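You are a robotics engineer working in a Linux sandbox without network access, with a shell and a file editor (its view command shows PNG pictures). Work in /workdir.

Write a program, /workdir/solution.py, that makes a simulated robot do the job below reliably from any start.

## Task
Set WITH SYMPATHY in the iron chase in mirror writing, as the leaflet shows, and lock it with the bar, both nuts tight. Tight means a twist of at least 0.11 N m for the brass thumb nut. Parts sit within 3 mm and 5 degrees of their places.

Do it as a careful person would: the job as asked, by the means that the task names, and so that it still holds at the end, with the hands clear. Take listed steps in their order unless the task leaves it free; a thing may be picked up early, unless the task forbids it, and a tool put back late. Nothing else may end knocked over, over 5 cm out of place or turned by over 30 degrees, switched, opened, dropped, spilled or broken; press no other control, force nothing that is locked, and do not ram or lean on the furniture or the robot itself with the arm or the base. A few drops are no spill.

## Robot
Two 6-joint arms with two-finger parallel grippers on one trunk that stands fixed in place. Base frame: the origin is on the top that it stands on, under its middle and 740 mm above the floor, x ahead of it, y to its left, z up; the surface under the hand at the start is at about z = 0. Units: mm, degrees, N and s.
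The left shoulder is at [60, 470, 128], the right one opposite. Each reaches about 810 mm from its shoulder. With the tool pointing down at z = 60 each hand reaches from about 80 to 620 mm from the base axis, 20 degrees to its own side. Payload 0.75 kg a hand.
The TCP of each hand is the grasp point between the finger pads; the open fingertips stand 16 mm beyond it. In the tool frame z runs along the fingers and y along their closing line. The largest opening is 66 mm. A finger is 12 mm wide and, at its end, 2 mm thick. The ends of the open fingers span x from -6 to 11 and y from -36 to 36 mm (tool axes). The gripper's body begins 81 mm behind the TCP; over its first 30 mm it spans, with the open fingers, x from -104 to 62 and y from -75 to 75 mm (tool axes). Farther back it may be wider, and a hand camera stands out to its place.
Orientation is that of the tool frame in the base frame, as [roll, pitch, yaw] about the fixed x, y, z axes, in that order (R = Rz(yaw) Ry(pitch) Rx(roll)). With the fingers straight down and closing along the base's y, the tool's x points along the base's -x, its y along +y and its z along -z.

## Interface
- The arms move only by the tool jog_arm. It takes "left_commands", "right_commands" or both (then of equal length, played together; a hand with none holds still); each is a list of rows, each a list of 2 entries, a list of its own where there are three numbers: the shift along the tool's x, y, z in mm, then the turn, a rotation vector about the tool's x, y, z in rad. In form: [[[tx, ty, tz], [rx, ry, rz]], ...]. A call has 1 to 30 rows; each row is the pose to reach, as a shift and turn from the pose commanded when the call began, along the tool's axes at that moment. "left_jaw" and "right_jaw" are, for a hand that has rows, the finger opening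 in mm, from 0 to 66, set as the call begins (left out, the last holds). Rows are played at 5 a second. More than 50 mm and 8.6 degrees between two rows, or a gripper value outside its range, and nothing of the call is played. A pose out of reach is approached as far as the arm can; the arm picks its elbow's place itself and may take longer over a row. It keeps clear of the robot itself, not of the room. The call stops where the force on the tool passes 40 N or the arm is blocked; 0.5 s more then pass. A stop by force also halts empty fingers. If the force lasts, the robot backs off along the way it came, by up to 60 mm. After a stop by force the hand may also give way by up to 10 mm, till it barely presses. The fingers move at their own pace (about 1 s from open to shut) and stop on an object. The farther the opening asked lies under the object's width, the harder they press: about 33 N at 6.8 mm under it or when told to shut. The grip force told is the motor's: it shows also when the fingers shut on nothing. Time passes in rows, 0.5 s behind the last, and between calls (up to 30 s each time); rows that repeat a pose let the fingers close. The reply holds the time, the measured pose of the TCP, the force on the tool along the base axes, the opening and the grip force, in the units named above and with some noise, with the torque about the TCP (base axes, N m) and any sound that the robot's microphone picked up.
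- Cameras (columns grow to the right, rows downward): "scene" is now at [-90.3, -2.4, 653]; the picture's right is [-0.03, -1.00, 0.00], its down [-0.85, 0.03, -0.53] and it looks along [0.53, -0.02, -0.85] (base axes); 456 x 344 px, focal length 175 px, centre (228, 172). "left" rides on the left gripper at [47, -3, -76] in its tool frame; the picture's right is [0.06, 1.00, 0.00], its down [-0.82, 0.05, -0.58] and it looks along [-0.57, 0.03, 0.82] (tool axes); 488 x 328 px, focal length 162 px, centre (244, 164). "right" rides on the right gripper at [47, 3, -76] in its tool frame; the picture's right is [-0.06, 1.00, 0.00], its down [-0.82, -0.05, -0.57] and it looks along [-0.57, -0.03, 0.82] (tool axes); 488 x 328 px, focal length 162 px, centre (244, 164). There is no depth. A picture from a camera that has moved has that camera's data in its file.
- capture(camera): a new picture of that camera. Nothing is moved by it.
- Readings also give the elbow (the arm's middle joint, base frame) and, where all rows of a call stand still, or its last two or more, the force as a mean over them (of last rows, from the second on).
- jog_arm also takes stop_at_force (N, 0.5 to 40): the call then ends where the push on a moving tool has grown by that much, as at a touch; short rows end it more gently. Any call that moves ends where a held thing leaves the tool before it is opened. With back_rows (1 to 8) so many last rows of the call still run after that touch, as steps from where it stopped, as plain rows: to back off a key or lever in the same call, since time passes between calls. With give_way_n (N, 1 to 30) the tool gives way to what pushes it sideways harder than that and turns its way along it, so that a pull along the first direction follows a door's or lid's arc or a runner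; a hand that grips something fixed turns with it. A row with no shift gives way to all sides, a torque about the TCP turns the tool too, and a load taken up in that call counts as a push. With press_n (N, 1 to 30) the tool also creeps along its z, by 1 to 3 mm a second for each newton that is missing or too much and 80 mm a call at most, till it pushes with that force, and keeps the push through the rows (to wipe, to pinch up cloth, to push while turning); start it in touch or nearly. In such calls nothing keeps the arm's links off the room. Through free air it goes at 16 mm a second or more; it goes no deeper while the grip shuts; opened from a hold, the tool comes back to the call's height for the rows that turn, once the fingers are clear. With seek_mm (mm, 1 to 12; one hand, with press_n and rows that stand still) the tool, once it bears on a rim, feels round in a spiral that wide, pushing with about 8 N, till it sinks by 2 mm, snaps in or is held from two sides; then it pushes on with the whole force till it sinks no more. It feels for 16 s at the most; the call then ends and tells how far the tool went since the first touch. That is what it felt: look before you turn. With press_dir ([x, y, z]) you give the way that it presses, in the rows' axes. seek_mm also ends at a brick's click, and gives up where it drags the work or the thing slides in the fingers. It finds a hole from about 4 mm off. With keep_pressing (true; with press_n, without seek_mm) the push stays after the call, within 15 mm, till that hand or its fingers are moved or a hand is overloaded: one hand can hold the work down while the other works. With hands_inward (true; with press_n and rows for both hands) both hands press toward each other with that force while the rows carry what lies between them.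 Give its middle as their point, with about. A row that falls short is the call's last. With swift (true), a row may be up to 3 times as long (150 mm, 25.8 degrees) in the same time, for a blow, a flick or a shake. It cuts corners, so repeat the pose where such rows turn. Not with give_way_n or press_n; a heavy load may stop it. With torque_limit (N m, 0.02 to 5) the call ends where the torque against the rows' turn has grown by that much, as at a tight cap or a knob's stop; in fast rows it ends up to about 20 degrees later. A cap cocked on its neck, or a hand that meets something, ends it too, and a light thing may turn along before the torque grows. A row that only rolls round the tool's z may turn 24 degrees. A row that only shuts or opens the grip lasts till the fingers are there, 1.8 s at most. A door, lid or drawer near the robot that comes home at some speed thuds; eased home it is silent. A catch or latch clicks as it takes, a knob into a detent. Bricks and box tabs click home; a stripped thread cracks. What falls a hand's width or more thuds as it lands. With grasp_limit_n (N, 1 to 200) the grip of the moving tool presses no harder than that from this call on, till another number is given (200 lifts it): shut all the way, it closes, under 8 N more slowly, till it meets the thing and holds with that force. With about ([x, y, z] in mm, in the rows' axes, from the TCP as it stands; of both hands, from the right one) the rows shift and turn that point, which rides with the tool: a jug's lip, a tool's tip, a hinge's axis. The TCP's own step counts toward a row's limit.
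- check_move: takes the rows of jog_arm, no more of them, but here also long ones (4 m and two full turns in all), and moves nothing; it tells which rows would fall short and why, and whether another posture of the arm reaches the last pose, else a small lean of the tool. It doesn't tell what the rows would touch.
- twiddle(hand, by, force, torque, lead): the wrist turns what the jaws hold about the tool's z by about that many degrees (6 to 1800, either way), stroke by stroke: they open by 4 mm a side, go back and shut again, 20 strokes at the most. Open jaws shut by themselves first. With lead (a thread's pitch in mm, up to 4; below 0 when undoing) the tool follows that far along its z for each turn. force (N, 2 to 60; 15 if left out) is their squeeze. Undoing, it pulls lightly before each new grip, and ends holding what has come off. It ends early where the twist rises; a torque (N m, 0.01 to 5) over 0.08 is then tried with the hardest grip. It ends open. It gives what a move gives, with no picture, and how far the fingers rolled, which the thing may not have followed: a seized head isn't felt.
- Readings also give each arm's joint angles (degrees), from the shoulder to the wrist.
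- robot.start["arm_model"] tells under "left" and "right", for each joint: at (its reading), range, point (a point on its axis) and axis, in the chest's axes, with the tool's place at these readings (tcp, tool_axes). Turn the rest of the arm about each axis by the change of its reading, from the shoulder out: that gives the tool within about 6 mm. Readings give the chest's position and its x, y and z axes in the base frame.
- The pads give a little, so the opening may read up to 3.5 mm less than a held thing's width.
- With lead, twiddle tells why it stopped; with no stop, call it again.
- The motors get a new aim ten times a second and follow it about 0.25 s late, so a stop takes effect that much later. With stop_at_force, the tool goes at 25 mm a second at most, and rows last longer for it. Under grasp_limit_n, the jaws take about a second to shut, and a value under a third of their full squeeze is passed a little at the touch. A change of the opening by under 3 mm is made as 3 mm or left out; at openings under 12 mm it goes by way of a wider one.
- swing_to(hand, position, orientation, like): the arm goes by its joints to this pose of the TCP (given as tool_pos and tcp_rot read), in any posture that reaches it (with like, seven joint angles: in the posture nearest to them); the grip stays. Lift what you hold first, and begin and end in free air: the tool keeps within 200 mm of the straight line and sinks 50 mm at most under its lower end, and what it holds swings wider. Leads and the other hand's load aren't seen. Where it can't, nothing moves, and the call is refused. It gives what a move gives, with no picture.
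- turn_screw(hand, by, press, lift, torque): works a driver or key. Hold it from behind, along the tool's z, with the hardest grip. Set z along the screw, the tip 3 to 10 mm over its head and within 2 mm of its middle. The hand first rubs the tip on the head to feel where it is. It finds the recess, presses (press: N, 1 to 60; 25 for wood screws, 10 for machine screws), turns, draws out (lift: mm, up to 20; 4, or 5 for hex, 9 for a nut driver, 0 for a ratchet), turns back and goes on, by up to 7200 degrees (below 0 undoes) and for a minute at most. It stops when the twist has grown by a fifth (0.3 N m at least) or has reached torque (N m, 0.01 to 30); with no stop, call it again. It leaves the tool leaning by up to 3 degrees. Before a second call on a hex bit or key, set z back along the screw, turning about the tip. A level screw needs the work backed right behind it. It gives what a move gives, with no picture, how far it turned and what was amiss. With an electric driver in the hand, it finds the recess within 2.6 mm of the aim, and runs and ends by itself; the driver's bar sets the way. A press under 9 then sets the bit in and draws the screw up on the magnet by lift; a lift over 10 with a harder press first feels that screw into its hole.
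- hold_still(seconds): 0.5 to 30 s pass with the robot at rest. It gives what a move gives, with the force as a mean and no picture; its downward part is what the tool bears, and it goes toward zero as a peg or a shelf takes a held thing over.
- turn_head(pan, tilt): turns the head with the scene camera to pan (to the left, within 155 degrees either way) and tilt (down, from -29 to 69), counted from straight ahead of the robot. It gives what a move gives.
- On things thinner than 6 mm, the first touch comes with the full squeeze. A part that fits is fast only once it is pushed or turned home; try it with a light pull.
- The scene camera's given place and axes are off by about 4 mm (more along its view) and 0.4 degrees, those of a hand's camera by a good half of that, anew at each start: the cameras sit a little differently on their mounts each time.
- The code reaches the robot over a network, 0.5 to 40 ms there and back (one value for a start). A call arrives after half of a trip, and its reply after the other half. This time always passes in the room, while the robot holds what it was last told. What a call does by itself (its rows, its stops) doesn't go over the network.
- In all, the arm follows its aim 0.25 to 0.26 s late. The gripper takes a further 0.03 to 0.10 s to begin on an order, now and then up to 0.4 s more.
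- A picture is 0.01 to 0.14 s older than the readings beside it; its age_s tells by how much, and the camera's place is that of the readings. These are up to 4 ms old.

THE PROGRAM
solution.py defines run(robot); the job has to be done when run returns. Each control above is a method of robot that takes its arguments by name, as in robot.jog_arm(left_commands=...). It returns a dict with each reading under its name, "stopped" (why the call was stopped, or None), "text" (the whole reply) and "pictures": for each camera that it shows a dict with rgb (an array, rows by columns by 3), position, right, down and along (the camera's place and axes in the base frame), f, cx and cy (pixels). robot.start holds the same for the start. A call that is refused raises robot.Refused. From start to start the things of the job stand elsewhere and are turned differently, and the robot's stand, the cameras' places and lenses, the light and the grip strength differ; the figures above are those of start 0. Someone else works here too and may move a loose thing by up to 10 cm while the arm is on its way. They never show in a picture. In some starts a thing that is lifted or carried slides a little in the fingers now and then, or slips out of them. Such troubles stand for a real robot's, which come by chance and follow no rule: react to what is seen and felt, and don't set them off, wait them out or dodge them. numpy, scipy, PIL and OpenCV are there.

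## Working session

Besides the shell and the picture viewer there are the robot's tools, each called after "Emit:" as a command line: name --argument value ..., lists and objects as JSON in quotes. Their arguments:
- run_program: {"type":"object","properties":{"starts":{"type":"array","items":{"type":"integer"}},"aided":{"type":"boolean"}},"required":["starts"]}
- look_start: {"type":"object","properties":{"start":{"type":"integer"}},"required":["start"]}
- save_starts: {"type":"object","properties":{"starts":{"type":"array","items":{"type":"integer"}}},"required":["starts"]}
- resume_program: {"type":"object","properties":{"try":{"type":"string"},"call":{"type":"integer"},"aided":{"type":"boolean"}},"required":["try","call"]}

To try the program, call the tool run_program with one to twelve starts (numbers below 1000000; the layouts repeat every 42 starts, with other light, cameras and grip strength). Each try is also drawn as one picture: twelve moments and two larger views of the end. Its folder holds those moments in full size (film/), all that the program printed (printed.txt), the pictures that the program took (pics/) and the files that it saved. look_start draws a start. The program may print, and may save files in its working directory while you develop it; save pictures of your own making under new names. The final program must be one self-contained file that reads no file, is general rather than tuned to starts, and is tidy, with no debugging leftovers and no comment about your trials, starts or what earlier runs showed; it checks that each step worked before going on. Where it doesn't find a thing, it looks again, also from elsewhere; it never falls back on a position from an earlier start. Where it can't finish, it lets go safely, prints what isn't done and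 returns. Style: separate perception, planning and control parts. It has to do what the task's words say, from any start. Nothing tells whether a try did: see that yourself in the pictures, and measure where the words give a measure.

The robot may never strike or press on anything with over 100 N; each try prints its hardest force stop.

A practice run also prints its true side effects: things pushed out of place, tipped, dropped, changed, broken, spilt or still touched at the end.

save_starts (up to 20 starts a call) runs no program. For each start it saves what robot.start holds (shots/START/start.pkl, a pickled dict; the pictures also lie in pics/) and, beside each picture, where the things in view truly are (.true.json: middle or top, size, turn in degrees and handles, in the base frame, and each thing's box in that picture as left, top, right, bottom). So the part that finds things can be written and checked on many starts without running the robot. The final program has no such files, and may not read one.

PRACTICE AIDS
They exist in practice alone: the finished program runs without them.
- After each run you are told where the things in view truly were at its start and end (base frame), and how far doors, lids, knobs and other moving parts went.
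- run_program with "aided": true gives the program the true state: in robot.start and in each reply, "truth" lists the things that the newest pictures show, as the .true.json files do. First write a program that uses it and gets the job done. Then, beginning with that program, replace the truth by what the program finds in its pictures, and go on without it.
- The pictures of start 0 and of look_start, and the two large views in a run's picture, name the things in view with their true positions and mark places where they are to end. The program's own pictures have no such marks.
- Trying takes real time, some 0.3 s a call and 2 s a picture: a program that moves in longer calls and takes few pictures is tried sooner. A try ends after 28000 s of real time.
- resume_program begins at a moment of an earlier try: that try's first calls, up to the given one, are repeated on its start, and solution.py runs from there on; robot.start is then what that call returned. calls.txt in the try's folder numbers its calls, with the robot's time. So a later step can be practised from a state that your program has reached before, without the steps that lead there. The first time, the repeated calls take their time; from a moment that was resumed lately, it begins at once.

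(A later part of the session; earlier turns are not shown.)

```bash
cd /workdir && ls src dev tmp | head -150 && wc -l src/*
```

```text
dev:
__pycache__
base.py
build.sh
crop.py
data.py
devhead.py
dump_reads.py
e_cast.py
e_cell.py
e_cells.py
e_disc.py
e_loc.py
e_read.py
e_reads.py
e_start.py
ed.py
efit.py
end.py
grid.py
lg.sh
ov.sh
part_crop.py
plot.py
replay.py
sol.py
state.py
unused.py
x_bar0.py
x_close.py
x_drop.py
x_fine.py
x_hold.py
x_nut0.py
x_probe.py
x_push.py
x_roll.py
x_survey.py
xlib.py

src:
10_geometry.py
20_shapes.py
30_camera.py
40_parts.py
50_chain.py
60_plan.py
70_arm.py
80_job.py

tmp:
006_start0.pkl
006_start0b.pkl
006_start1.pkl
006_start1b.pkl
a.png
a.py
a.txt
a0.txt
a1.txt
b.txt
body.pkl
boxes.pkl
cells.log
cm.pkl
cm145.npy
d.py
d1.py
d2.py
d3.py
d4.py
d5.py
d6.py
d7.py
d8.py
dump.log
e.py
e1.py
e10.py
e11.py
e12.py
e2.py
e3.py
e4.py
e5.py
e6.py
e7.py
e8.py
e9.py
e_prop.py
e_side.py
ed1.py
f.py
f2.py
f3.py
f4.py
f5.py
f6.py
fingers.pkl
g.py
glyph0.pkl
j.py
junk
k.py
left.png
leg.py
m.png
m.py
m0.png
m1.png
m1.py
m2.png
m2.py
m3.png
mk.py
mont.py
new.txt
o.png
o.py
o1.png
old.txt
own.pkl
p1.py
p2.py
p3.py
p30.txt
p31.txt
p4.py
plan0.py
q.py
r.py
r1.py
reads
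reads.log
reads_A.log
right.png
scene.png
set.pkl
sol_new.py
sol_old.py
src_028
src_030
src_031
src_035
src_036
src_037
src_037pre
src_044
src_045
st_28_101.pkl
    96 src/10_geometry.py
   277 src/20_shapes.py
   340 src/30_camera.py
   481 src/40_parts.py
    63 src/50_chain.py
   337 src/60_plan.py
   200 src/70_arm.py
   748 src/80_job.py
  2542 total
```

```bash
cd /workdir && cat src/40*
```

```text
# ======================================================================================================
# Perception: the parts
# ======================================================================================================

RANDOM = np.random.default_rng(0)
FLAT = (3, 3, 1e-3, 1e-5, 1e-5, 0.15)
CUBE_TURNS = Rotation.create_group('O').as_matrix().round()


def ray_hits(eye, rays, solids, margin=0.0):
    """How far along each of the rays it enters each of the solids; infinite where it misses."""
    frames, halves = np.array([frame for frame, _ in solids]), np.array([half - margin for _, half in solids])[:, None]
    start = (eye - frames[:, None, :3, 3]) @ frames[:, :3, :3]
    pace = 1 / (rays @ frames[:, :3, :3] + 1e-9)
    first, second = (-halves - start) * pace, (halves - start) * pace
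    enter, leave = np.minimum(first, second).max(-1), np.maximum(first, second).min(-1)
    return np.where((enter < leave) & (leave > 0), enter, np.inf)


def screened(eye, points, solids):
    """Which of the points lie behind one of the solids, seen from the eye."""
    if not len(solids) or not len(points):
        return np.zeros(len(points), bool)
    return (ray_hits(eye, points - eye, solids, 0.6) < 1).any(0)


def scenery(view, parts):
    """The colour class and the tone that each pixel would have if there were only these upright parts."""
    depths, colours = np.full(view.labels.shape, np.inf), np.zeros_like(view.labels)
    tones = np.zeros(view.labels.shape, np.float32)
    for part in parts:
        pixels = np.argwhere(view.outline(part).T)
        depth = ray_hits(view.frame[:3, 3], view.rays(pixels + 0.5) @ view.frame[:3, :3].T, part.solids()).min(0)
        front = depth < depths[pixels[:, 1], pixels[:, 0]]
        at = pixels[front, 1], pixels[front, 0]
        depths[at], colours[at], tones[at] = depth[front], part.shape.colour, part.shape.tone
        if part.shape.name in BLOCKS:
            face = apply(inverse(part.frame), view.on_level(pixels[front] + 0.5, part.centre[2] + BLOCK_HEIGHT / 2 - 1))
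            tones[at] *= 1 - part.shape.ink[np.int32(np.clip(face[:, :2] + (24, 16), 0, (47, 31))) @ (32, 1)]
    return colours, tones


def foreground(view, parts, shape):
    """A copy of a view without these parts: they count as hidden where they look like the shape, else as mat."""
    colours, tones = view.scenery = view.scenery or scenery(view, parts)
    known = (view.labels == shape.colour) & ndimage.maximum_filter(colours == shape.colour, 5)
    known &= view.tones > ndimage.minimum_filter(tones, 3) - 0.35
    known &= view.tones < ndimage.maximum_filter(tones, 3) + 0.35
    result = copy.copy(view)
    result.labels = np.where(known, np.where(np.abs(view.tones - shape.tone) < 0.4, HIDDEN, MAT), view.labels)
    return result


def views_of(views, points, count):
    """The views that show most of these points, and show them largest."""
    merit = [(view.labels_at(points) != HIDDEN).mean() / np.linalg.norm(points.mean(0) - view.frame[:3, 3]) ** 2
             for view in views]
    return [views[index] for index in np.argsort(merit)[::-1][:count] if merit[index] > 1 / 600 ** 2]


def visible_edges(view, edges, frame, solids):
    toward = unit(apply(inverse(frame), view.frame[:3, 3]) - edges[:, :3])
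    facing = np.minimum((edges[:, 6:9] * toward).sum(1), (edges[:, 9:12] * toward).sum(1))
    edges = edges[facing > edges[:, 18]]
    points = apply(frame, edges[:, :3])
    return edges[(view.labels_at(points) != HIDDEN) & ~screened(view.frame[:3, 3], points, solids)]


def find_edges(view, edges, frame, reach):
    """Searches across each edge's image. Returns the normals, the offsets found, their clarity and weight."""
    points = apply(frame, edges[:, :3])
    pixels = view.project(points)
    along = 10 * (view.project(points + 0.1 * edges[:, 3:6] @ frame[:3, :3].T) - pixels)
    outward = view.project(points + 0.1 * edges[:, 12:15] @ frame[:3, :3].T) - pixels
    tangent = unit(along)
    normal = tangent[:, ::-1] * (1, -1)
    normal *= np.where((normal * outward).sum(1, keepdims=True) < 0, -1, 1)
    offsets = np.arange(-reach - 1.5, reach + 1.6, 0.5)
    profile = 0
    for aside in (-0.8, 0, 0.8):
        at = ((pixels + aside * tangent - 0.5)[:, None] + normal[:, None] * offsets[:, None]).astype(np.float32)
        profile = profile + cv2.remap(view.rgb, at, None, cv2.INTER_CUBIC, borderMode=cv2.BORDER_REPLICATE) / 3
    step = (profile[:, :-4] - profile[:, 4:]) * view.balance
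    size = np.linalg.norm(step, axis=-1)
    clarity = size / np.sqrt(profile[:, 2:-2].mean(-1) + 20)
    peak = (size[:, 1:-1] >= size[:, :-2]) & (size[:, 1:-1] > size[:, 2:])
    tinted = (step[:, 1:-1] * edges[:, None, 15:18]).sum(-1) >= -0.03 * size[:, 1:-1]
    merit = np.sqrt(clarity[:, 1:-1]) * peak * tinted / (1 + (offsets[3:-3] / reach) ** 2)
    each, best = np.arange(len(edges)), merit.argmax(1) + 1
    before, top, after = (size[each, best + k] for k in (-1, 0, 1))
    found = offsets[best + 2] + 0.25 * np.clip((after - before) / np.maximum(2 * top - before - after, 1e-6), -1, 1)
    clarity = np.clip(clarity[each, best] / 1.2, 0, 1) ** 2 * (merit.max(1) > 0)
    return normal, (pixels * normal).sum(1) + found, clarity, np.minimum(np.linalg.norm(along, axis=1) / 3, 1)


def fit_edges(part, views, solids, reaches, spread=(5, 5, 5, 0.2, 0.2, 0.2), axes=np.eye(3)):
    """Moves a part till its edges lie on those in the views; spread tells how far, along and about the axes."""
    start, axes = part.frame, np.kron(np.eye(2), axes)
    prior = axes @ np.diag(np.array(spread, float) ** -2) @ axes.T
    own = part.solids() if len(part.shape.boxes) > 1 else []
    shown = [(view, visible_edges(view, part.shape.edges, start, solids + own)) for view in views]
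    shown = [(view, edges) for view, edges in shown if len(edges)]
    part.match = part.gain = part.support = 0.0
    if not shown:
        return part
    local = np.vstack([edges[:, :3] for _, edges in shown])
    cameras = np.concatenate([np.tile(view.frame, (len(edges), 1, 1)) for view, edges in shown])
    lenses = np.vstack([np.tile(view.lens, (len(edges), 1)) for view, edges in shown])
    for reach in reaches:
        normal, target, clarity, weight = map(np.concatenate, zip(*[
            find_edges(view, edges, part.frame, reach) for view, edges in shown]))
        plane = np.c_[normal * lenses[:, :1], (normal * lenses[:, 1:]).sum(1) - target]
        plane = np.einsum('nij,nj->ni', cameras[:, :3, :3], plane)
        for width in (reach / 2, reach / 3, reach / 4):
            points = apply(part.frame, local)
            sight = points - cameras[:, :3, 3]
            slope = plane / (sight * cameras[:, :3, 2]).sum(1, keepdims=True)
            error, slope = (slope * sight).sum(1), np.c_[slope, np.cross(points - part.centre, slope)]
            trust = weight * clarity / (1 + (error / width) ** 2) ** 2
            information = slope.T @ (slope * trust[:, None])
            pull = prior @ difference(start, part.frame) - slope.T @ (trust * error)
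            part.frame = nudged(part.frame, np.linalg.solve(information + prior, pull))
    matched = weight * clarity / (1 + (error / 0.7) ** 4)
    part.support, part.information = weight.sum(), information
    part.match, part.gain = matched.sum() / (part.support + 3), matched.sum() - 0.4 * part.support
    return part


def box_rotations(boxes):
    tilts = Rotation.from_rotvec(np.c_[boxes[:, 4:6], np.zeros(len(boxes))])
    return (tilts * Rotation.from_rotvec(boxes[:, 3:4] * UP)).as_matrix()


class Silhouettes:
    """Rates boxes (x, y, foot, yaw, two tilts, half size) by the area of one colour that their images cover."""

    SIGNS = lattice(*[(-1, 1)] * 3)
    # Each face's corners, in the order in which they run round it as seen from outside.
    FACES = np.array([[0, 1, 3, 2], [0, 4, 5, 1], [0, 2, 6, 4], [4, 6, 7, 5], [2, 3, 7, 6], [1, 5, 7, 3]])
    EDGES = np.array([pair for pair in itertools.combinations(range(8), 2) if pair[0] ^ pair[1] in (1, 2, 4)])

    def __init__(self, views, worth, place, known=()):
        self.views, self.sums = views, []
        for view in views:
            area, taken = np.float32(worth)[view.labels], np.any([view.outline(part) for part in known], 0)
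            sums = np.cumsum(cv2.GaussianBlur(np.where(taken, np.minimum(area, 0), area), (0, 0), 1), axis=1)
            sums -= sums[:, int(np.clip(view.project(place)[0], 0, sums.shape[1] - 1)), None]
            sight = place - view.frame[:3, 3]
            pixel_worth = 150 * (sight @ view.frame[:3, 2]) ** 3 / (sight @ sight) / view.lens[0] ** 2
            self.sums.append(sums * np.float32(pixel_worth))
        rounds = [set(zip(face, np.roll(face, -1))) for face in self.FACES]
        self.sense = np.array([[((b, a) in sides) - ((a, b) in sides) for a, b in self.EDGES] for sides in rounds])

    def rate(self, boxes):
        rotations, halves = box_rotations(boxes), boxes[:, 6:]
        centres = boxes[:, :3] + (np.abs(rotations[:, 2]) * halves).sum(1, keepdims=True) * UP
        corners = centres[:, None] + (self.SIGNS * halves[:, None]) @ rotations.transpose(0, 2, 1)
        count = 6 if halves.max() < 30 else 16
        places, total = ((np.arange(count) + 0.5) / count)[:, None], 0
        for view, sums in zip(self.views, self.sums):
            eye = np.einsum('nj,nji->ni', view.frame[:3, 3] - centres, rotations)
            outline = np.c_[eye < -halves, eye > halves] @ self.sense
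            pixels = view.project(corners)
            start, run = pixels[:, self.EDGES[:, 0]], pixels[:, self.EDGES[:, 1]] - pixels[:, self.EDGES[:, 0]]
            at = np.clip(start[:, :, None] + run[:, :, None] * places - (1, 0.5), -9, 999).reshape(len(boxes), -1, 2)
            values = cv2.remap(sums, np.float32(at), None, cv2.INTER_LINEAR, borderMode=cv2.BORDER_REPLICATE)
            area = (values.reshape(len(boxes), 12, count).mean(2) * run[..., 1] * outline).sum(1)
            total = total + area * (((corners - view.frame[:3, 3]) @ view.frame[:3, 2]).min(1) > 20)
        return total / len(self.views)

    def search(self, boxes, spread, penalty=lambda boxes: 0, rounds=14):
        for index in range(rounds + 1):
            best = boxes[np.argsort(penalty(boxes) - self.rate(boxes))[:10]]
            steps = RANDOM.normal(size=(110, 9)) * (RANDOM.random((110, 9)) < 0.6) * spread * 0.84 ** index
            boxes = np.vstack([best, best[RANDOM.integers(len(best), size=110)] + steps])
        box = best[:1]
        rotation, half = box_rotations(box)[0], box[0, 6:]
        return pose(rotation, box[0, :3] + np.abs(rotation[2]) @ half * UP), half


def block_misfit(boxes):
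    """How far the sizes of boxes are from that of any block."""
    halves = boxes[:, 6:][:, list(itertools.permutations(range(3)))]
    return 4 * ((halves - np.clip(halves, (5.8, 14.9, 10.5), (22.2, 14.9, 11))) ** 2).sum(2).min(1)


def ink_on_face(views, frame, solids):
    """How much of each square millimetre of a block's glyph face looks inked, and how well it is seen.

    Ink is less yellow than the wood of the same face; on an upright face, in the shade, by half as much."""
    points = apply(frame, lattice(np.arange(48) - 23.5, np.arange(32) - 15.5, [BLOCK_HEIGHT / 2 - 1]))
    (ink, weight), level = np.zeros((2, len(points))), abs(frame[2, 2])
    for view in views:
        sight = view.frame[:3, 3] - apply(frame, UP * BLOCK_HEIGHT / 2)
        facing = unit(sight) @ frame[:3, 2]
        if facing > 0.25:
            seen = np.nonzero(view.labels_at(points) == WOOD)[0]
            seen = seen[~screened(view.frame[:3, 3], points[seen], solids)]
            sharpness = (facing * 150 / np.linalg.norm(sight)) ** 2
            tints = view.labels_at(points[seen], view.tints)
            wood = max(np.percentile(np.r_[tints, 0], 80) - 0.15 * level, level)
            ink[seen] += sharpness * np.clip((2 - level) * (wood - tints), 0, 1)
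            weight[seen] += sharpness
    return ink / (weight + 1e-9), weight / (weight + 0.3)


def legibility(part, views, solids):
    """How much of a block's glyph is seen where it should be: near 1 for all, 0 or less for none."""
    (ink, weight), glyph = ink_on_face(views, part.frame, solids), part.shape.ink
    return weight @ (glyph * (2 * ink - glyph)) / (glyph @ glyph)


def read_block(views, frame, half, solids, count=4):
    """The likeliest blocks to fill a box, by its size and the glyph seen on one of its faces."""
    ranked = []
    for rotation in CUBE_TURNS:
        size, turned = np.abs(rotation.T @ half), frame @ pose(rotation)
        misfits = {shape: 3 * ((size - shape.half + 0.8 * UP) ** 2).sum() for shape in BLOCKS.values()}
        if min(misfits.values()) < 45:
            turned = turned @ shift(z=0.8)
            ink, weight = ink_on_face(views, turned, solids)
            ranked += [(misfit - weight @ (shape.ink * (2 * ink - shape.ink)) + 0.01 * lean(turned), shape, turned)
                       for shape, misfit in misfits.items()]
    return [Part(shape, turned) for _, shape, turned in sorted(ranked, key=lambda entry: entry[0])[:count]]


def occupancy(views, points, colour):
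    """How surely each point lies in something of a colour, by the views that look down on it."""
    votes, seen = np.zeros((2, len(points)))
    for view in views:
        sight = view.frame[:3, 3] - points
        steep = np.nonzero(sight[:, 2] > 0.5 * np.linalg.norm(sight, axis=1))[0]
        labels = view.labels_at(points[steep])
        seen[steep] += labels != HIDDEN
        votes[steep] += labels == colour
    return np.maximum(2 * votes - seen, 0) / np.maximum(seen, 2)


def covered(places, part, margin):
    """Which of the places on the table lie under a part, or within a margin of it."""
    return (np.abs(apply(inverse(part.frame), places + part.centre[2] * UP)) < part.shape.half + margin).all(1)


def footprint_fits(cells, half, pitch):
    """For each cell, how well a part's footprint there fits the occupied cells, and at which yaw."""
    reach = int(np.hypot(*half[:2]) / pitch) + 3
    offsets = lattice(*[np.arange(-reach, reach + 1) * pitch] * 2)
    yaws = np.arange(0, np.pi, 4 * DEG) if half.max() > 30 else [0]
    fits = []
    for yaw in yaws:
        beyond = (np.abs(offsets @ rz(yaw)[:2, :2]) - half[:2]).max(1).reshape(2 * reach + 1, -1)
        inside, around = beyond <= 0, (beyond > 4) & (beyond < 12)
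        kernel = inside / inside.sum() - (0.7 if half.max() > 30 else 0.3) * around / around.sum()
        fits.append(cv2.filter2D(cells, -1, np.float32(kernel), borderType=cv2.BORDER_CONSTANT))
    return np.max(fits, 0), np.array(yaws)[np.argmax(fits, 0)]


class Bench:
    """The parts as last seen."""

    PITCH = 4.0
    WORTH = {WOOD: (0, -1, -1, -1, 1, -0.3), BRASS: (0, -0.6, -1, -1, -0.2, 1), STEEL: (0, -1, 0, 1, 0, 0)}

    def __init__(self):
        self.parts, self.leaflet = [], None

    def of(self, shape):
        return [part for part in self.parts if part.shape is shape]

    @property
    def chase(self):
        return self.of(CHASE)[0]

    @property
    def forme(self):
        """The chase and what is set in it."""
        return [part for part in self.parts if part.set or part.shape is CHASE]

    @property
    def loose(self):
        return [part for part in self.parts if not part.set and part.shape is not CHASE]

    def solids(self, centre, radius, but=None):
        near = [part for part in self.parts if part is not but
                and np.linalg.norm(part.centre - centre) < radius + np.linalg.norm(part.shape.half)]
        return [MAT_SOLID] + [solid for part in near for solid in part.solids()]

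    def around(self, part, but=None):
        return self.solids(part.centre, np.linalg.norm(part.shape.half) + 25, but or part)

    def level(self, places, chase=True):
        """The height of the table, the mat or the chase's floor at these places."""
        height = MAT_TOP * (np.abs(places[..., :2]) < MAT_HALF + 1).all(-1)
        for part in self.of(CHASE) * chase:
            inside = (np.abs((places[..., :2] - part.centre[:2]) @ part.frame[:2, :2]) < CHASE_HALF[:2]).all(-1)
            height = np.where(inside, part.centre[2] + CHASE_FLOOR, height)
        return height

    def supports(self, place, radius):
        """The heights of the faces round a place on which a part may lie."""
        eye, rays = np.r_[place[:2], 2000], lattice(*[np.linspace(-radius, radius, 7)] * 2, [-2000])
        hits = ray_hits(eye, rays, [MAT_SOLID] + [solid for part in self.forme for solid in part.solids()])
        return np.unique(np.round(2000 * np.maximum(1 - hits.min(0), 0)))

    def foregrounds(self, views, shape):
        return [foreground(view, self.forme, shape) for view in views] if self.forme else views

    def _laid_flat(self, shape, frame):
        """The part lying on the face that is nearly down in this pose; None if there is no such face."""
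        axis = np.abs(frame[2, :3]).argmax()
        upright = frame[:3, axis] * np.sign(frame[2, axis])
        gap = self.level(frame[:3, 3], shape is not CHASE) + shape.half[axis] - frame[2, 3]
        if np.delete(np.abs(frame[2, :3]) * shape.half, axis).max() > 2.6 + shape.half.max() / 35 or abs(gap) > 5:
            return None
        return Part(shape, nudged(frame, np.r_[gap * UP, np.cross(upright, UP)]))

    def fit(self, part, views, reaches=(4, 2.5, 1.5), but=None):
        """Fits a part to the views: lying flat if it seems to, else freely."""
        solids, start = self.around(part, but), part.frame
        fit_edges(part, views, solids, reaches, (3, 3, 1.5, 0.04, 0.04, 0.2) if part.flat else (4, 4, 4, 0.2, 0.2, 0.2))
        part.frame, part.flat, part.views = settled(part.shape, part.frame), False, views
        sunk = part.corners[:, 2].min() < self.level(part.corners, part.shape is not CHASE).min() - 2
        enough = (0.6 if sunk else 0.75 if part.shape is STRIP else 0.85) * part.match
        for frame, near in ((part.frame, (2, 1.5)), (start, reaches)):
            flat = None if part.flat else self._laid_flat(part.shape, frame)
            if flat and fit_edges(flat, views, solids, near, FLAT).match > enough:
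                part.frame, part.match, part.gain, part.flat = flat.frame, flat.match, flat.gain, True
        part.sure = part.match > 0.55 and (part.sure or part.shape.name not in BLOCKS)
        return part

    def refit(self, part, views):
        """Fits a part that may have slid a little: from its pose, and from places round that if need be."""
        starts = [part.frame] + [shift(*spot) @ part.frame for radius in (2.5, 5.5) for spot in circle(radius, 6)]
        tries = [self.fit(part.guess(), views, (5, 3, 2, 1.5), part)]
        if tries[0].match < 0.65 or not tries[0].flat:
            tries += [self.fit(Part(part.shape, start), views, but=part) for start in starts]
        best = max(tries, key=lambda found: found.gain + 0.15 * abs(found.gain) * found.flat)
        part.frame, part.flat, part.views, part.match, part.gain = best.frame, best.flat, views, best.match, best.gain
        part.sure = best.sure or part.sure and best.match > 0.55
        return part

    def prop_up(self, strip, views):
        """Takes a strip in the chase to have one end on a side wall, if that fits the views better than lying flat."""
        local, solids = inverse(self.chase.frame) @ strip.frame, self.around(strip)
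        level = pose(rz(heading(local)), (local[0, 3], 0, CHASE_FLOOR + STRIP_HALF[2]))
        rise, fits = (CHASE_HALF[2] - CHASE_FLOOR) / 2, []
        for y, x in lattice((0, -3, 3, -7, 7), (0, -2, 2)):
            start = nudged(level, np.array([x, y, rise * (y != 0), np.sign(y) * rise / CHASE_SIDE, 0, 0]))
            fits.append(fit_edges(Part(STRIP, self.chase.frame @ start), views, solids, (3, 2, 1.5), FLAT))
        best = max(fits, key=lambda found: found.gain)
        say('    prop', f'{max(f.gain for f in fits[:3]):.0f} {max(f.gain for f in fits[3:]):.0f}')  #dev
        if fits.index(best) > 2:
            strip.frame, strip.flat = best.frame, False

    def track(self, part, view):
        """Fits a part to a new view, starting from where it was. Returns how far off that was, None if it's gone."""
        spread = FLAT if part.flat else (2.5, 2.5, 1.2, 0.05, 0.05, 0.1)
        found = fit_edges(part.guess(), [view], self.around(part), (4, 2.5, 1.5), spread)
        self.last = found  #dev
        if found.match < np.clip(0.6 * part.match, 0.38, 0.5):
            return None
        moved = np.linalg.norm(found.corners - part.corners, axis=1).max()
        part.frame, part.views = found.frame, part.views[-7:] * int(moved < 2.5) + [view]
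        return moved

    def read_again(self, part):
        """Reads a block anew from its views. True if it is the same block, lying the same way."""
        found = self.best_block(part.views, part.frame, part.shape.half, part)
        if found is None:
            return True
        same = found.shape is part.shape and any(
            np.linalg.norm(difference(found.frame @ turned, part.frame)[3:]) < 0.5 for turned in symmetries(part.shape))
        say('    read', same, desc(found))  #dev
        if not same and found.gain > fit_edges(part.guess(), part.views, self.around(part), (1.5,)).gain:
            self.parts[self.parts.index(part)] = found
            return False
        part.sure = found.sure and same
        return True

    def move(self, part, frame):
        """Gives a part a new pose; the chase takes along what is set in it."""
        for other in self.parts if part.shape is CHASE else ():
            if other.set:
                other.frame = frame @ inverse(part.frame) @ other.frame
        part.frame = frame

    def best_block(self, views, frame, half, but=None):
        solids = self.solids(frame[:3, 3], 50, but)
        choices = [self.fit(choice, views, but=but) for choice in read_block(views, frame, half, solids)]
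        if not choices:
            return None
        block = max(choices, key=lambda part: part.gain)
        block.sure = block.match > 0.55 and legibility(block, views, solids) > 0.5
        return block

    def find_block(self, views, place):
        """Finds a block near a place: first lying level, then leaning anyhow."""
        silhouettes = Silhouettes(self.foregrounds(views, BLOCKS['W']), self.WORTH[WOOD], place, [
            part for part in self.loose if part.shape.colour == WOOD and part.sure
            and np.linalg.norm(part.centre - place) < 35 + part.shape.half.max()])
        boxes = RANDOM.uniform(-1, 1, (400, 9)) * (7, 7, 0, 0.8, 0, 0, 7, 7, 4)
        boxes += np.r_[place[:2], 0, 0, 0, 0, 13, 13, 12]
        supports, spread = self.supports(place, 10), np.array([3, 3, 0, 0.2, 0, 0, 2, 2, 2])
        boxes[:, 2] = RANDOM.choice(supports, 400)
        found = [self.best_block(views, *silhouettes.search(boxes, spread, block_misfit))]
        for _ in range(2):
            if found[-1] is None or found[-1].match < 0.6:
                boxes[:, 2] = RANDOM.uniform(supports[0] - 3, supports[-1] + 3, 400)
                boxes[:, 3:6] = RANDOM.uniform(-1, 1, (400, 3)) * (np.pi, 0.6, 0.6)
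                spread[2:6] = 3, 0.25, 0.25, 0.25
                found.append(self.best_block(views, *silhouettes.search(boxes, spread, block_misfit, 20)))
        return max(filter(None, found), key=lambda part: part.gain, default=None)

    def find_other(self, shape, views, place, yaw):
        """Finds a part that isn't a block, in the same way. Of a nut, the outline of its head is looked for."""
        silhouettes = Silhouettes(self.foregrounds(views, shape), self.WORTH[shape.colour], place)
        half, lift = ((10, 10, 5.5), 9) if shape is NUT else (shape.half, 0)
        boxes = np.array([np.r_[place[:2], foot + lift, yaw, 0, 0, half] for foot in self.supports(place, max(half))])
        leaning = {CHASE: [], NUT: [rz(a) @ ry(b) for a, b in lattice(range(0, 360, 30), (45, 90, 135)) * DEG]}.get(
            shape, [ry(angle * DEG) for angle in range(0, 180, 30)])
        level = [np.eye(3), {CHASE: rz(np.pi), NUT: rx(np.pi)}.get(shape, ry(np.pi / 2))]
        found = []
        for stances, spread in ((level, (3, 3, lift / 3, 0.03, 0, 0)), (level + leaning, (4, 4, 5, 0.05, 0.08, 0.08))):
            if not found or leaning and max(part.match for part in found) < 0.72:
                frame, _ = silhouettes.search(boxes, np.r_[spread, 0, 0, 0])
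                found += [self.fit(Part(shape, frame @ pose(stance) @ shift(z=-lift / 2)), views) for stance in stances]
        say('     stances', *[f'{part.gain:.0f}' for part in found])  #dev
        return max(found, key=lambda part: part.gain)

    def has_room(self, part):
        """Whether a part can be there: it neither floats nor lies in another."""
        if any((np.abs(apply(inverse(other.frame), part.centre)) < other.shape.half + 3).all() for other in self.loose):
            return False
        skin = np.vstack([box_points(centre - half, centre + half, 5, 0) for centre, half in part.shape.boxes])
        cores = [(frame, half - 3.5) for other in self.forme for frame, half in other.solids()]
        return clearance(part.frame, skin, self.around(part)) < 7 and clearance(shift(z=9) @ part.frame, skin, [
            (shift(z=9) @ frame, half) for frame, half in cores]) > 0

    def lacks(self, shape):
        """Whether a part of a shape is still to be found; None stands for any block."""
        if shape:
            return len(self.of(shape)) < NEEDED[shape]
        return any(sum(part.sure or part.set for part in self.of(block)) < NEEDED[block] for block in BLOCKS.values())

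    def _occupied(self, views, places, shape):
        """How surely something like a shape, and not yet known, stands at each of the places."""
        views, ground = self.foregrounds(views, shape), places + self.level(places, False)[:, None] * UP
        cells = np.max([occupancy(views, ground + height * UP, shape.colour) for height in (5, 12, 19)], 0)
        for chase in self.of(CHASE):
            over = covered(places, chase, 10)
            for height in (26, 33, 40):
                cells[over] = np.maximum(cells[over], occupancy(views, ground[over] + height * UP, shape.colour))
        cells[(np.abs(apply(inverse(self.leaflet[0]), places + 12 * UP)) < self.leaflet[1]).all(1)] = 0
        for part in self.loose:
            cells[covered(places, part, 5)] = 0
        return np.float32(cells)

    def discover(self, views, low, high):
        """Adds the parts that the views show between two corners and that aren't known yet."""
        axes = [np.arange(a, b, self.PITCH) for a, b in zip(low, high)]
        places = lattice(*axes, [0.0])
        for shape in filter(self.lacks, (CHASE, BAR, NUT, STRIP, None)):
            cells = self._occupied(views, places, shape or BLOCKS['W']).reshape(len(axes[0]), -1)
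            fits, yaws = map(np.ravel, footprint_fits(cells, shape.half if shape else np.ones(3) * 8, self.PITCH))
            for _ in range(6 if shape else 30):
                index = fits.argmax()
                if fits[index] < 0.35 or not self.lacks(shape):
                    break
                place = places[index] + (self.level(places[index], False) + 12) * UP
                outline = apply(pose(rz(yaws[index]), place), (shape or NUT).corners)
                chosen = views_of(views, np.vstack([outline, place]), 7)
                part = chosen and (self.find_other(shape, chosen, place, yaws[index]) if shape
                                   else self.find_block(chosen, place))
                say('   seed', shape and shape.name, place, f'{fits[index]:.2f}', part and desc(part), part and self.has_room(part))  #dev
                fits[np.linalg.norm(places - places[index], axis=1) < (30 if shape else 12)] = 0
                enough = 0.45 if part and self.forme and within(part, self.chase) else 0.35
                if part and part.match > enough and self.has_room(part):
                    self.parts.append(part)
                    fits[covered(places, part, 7)] = 0
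```

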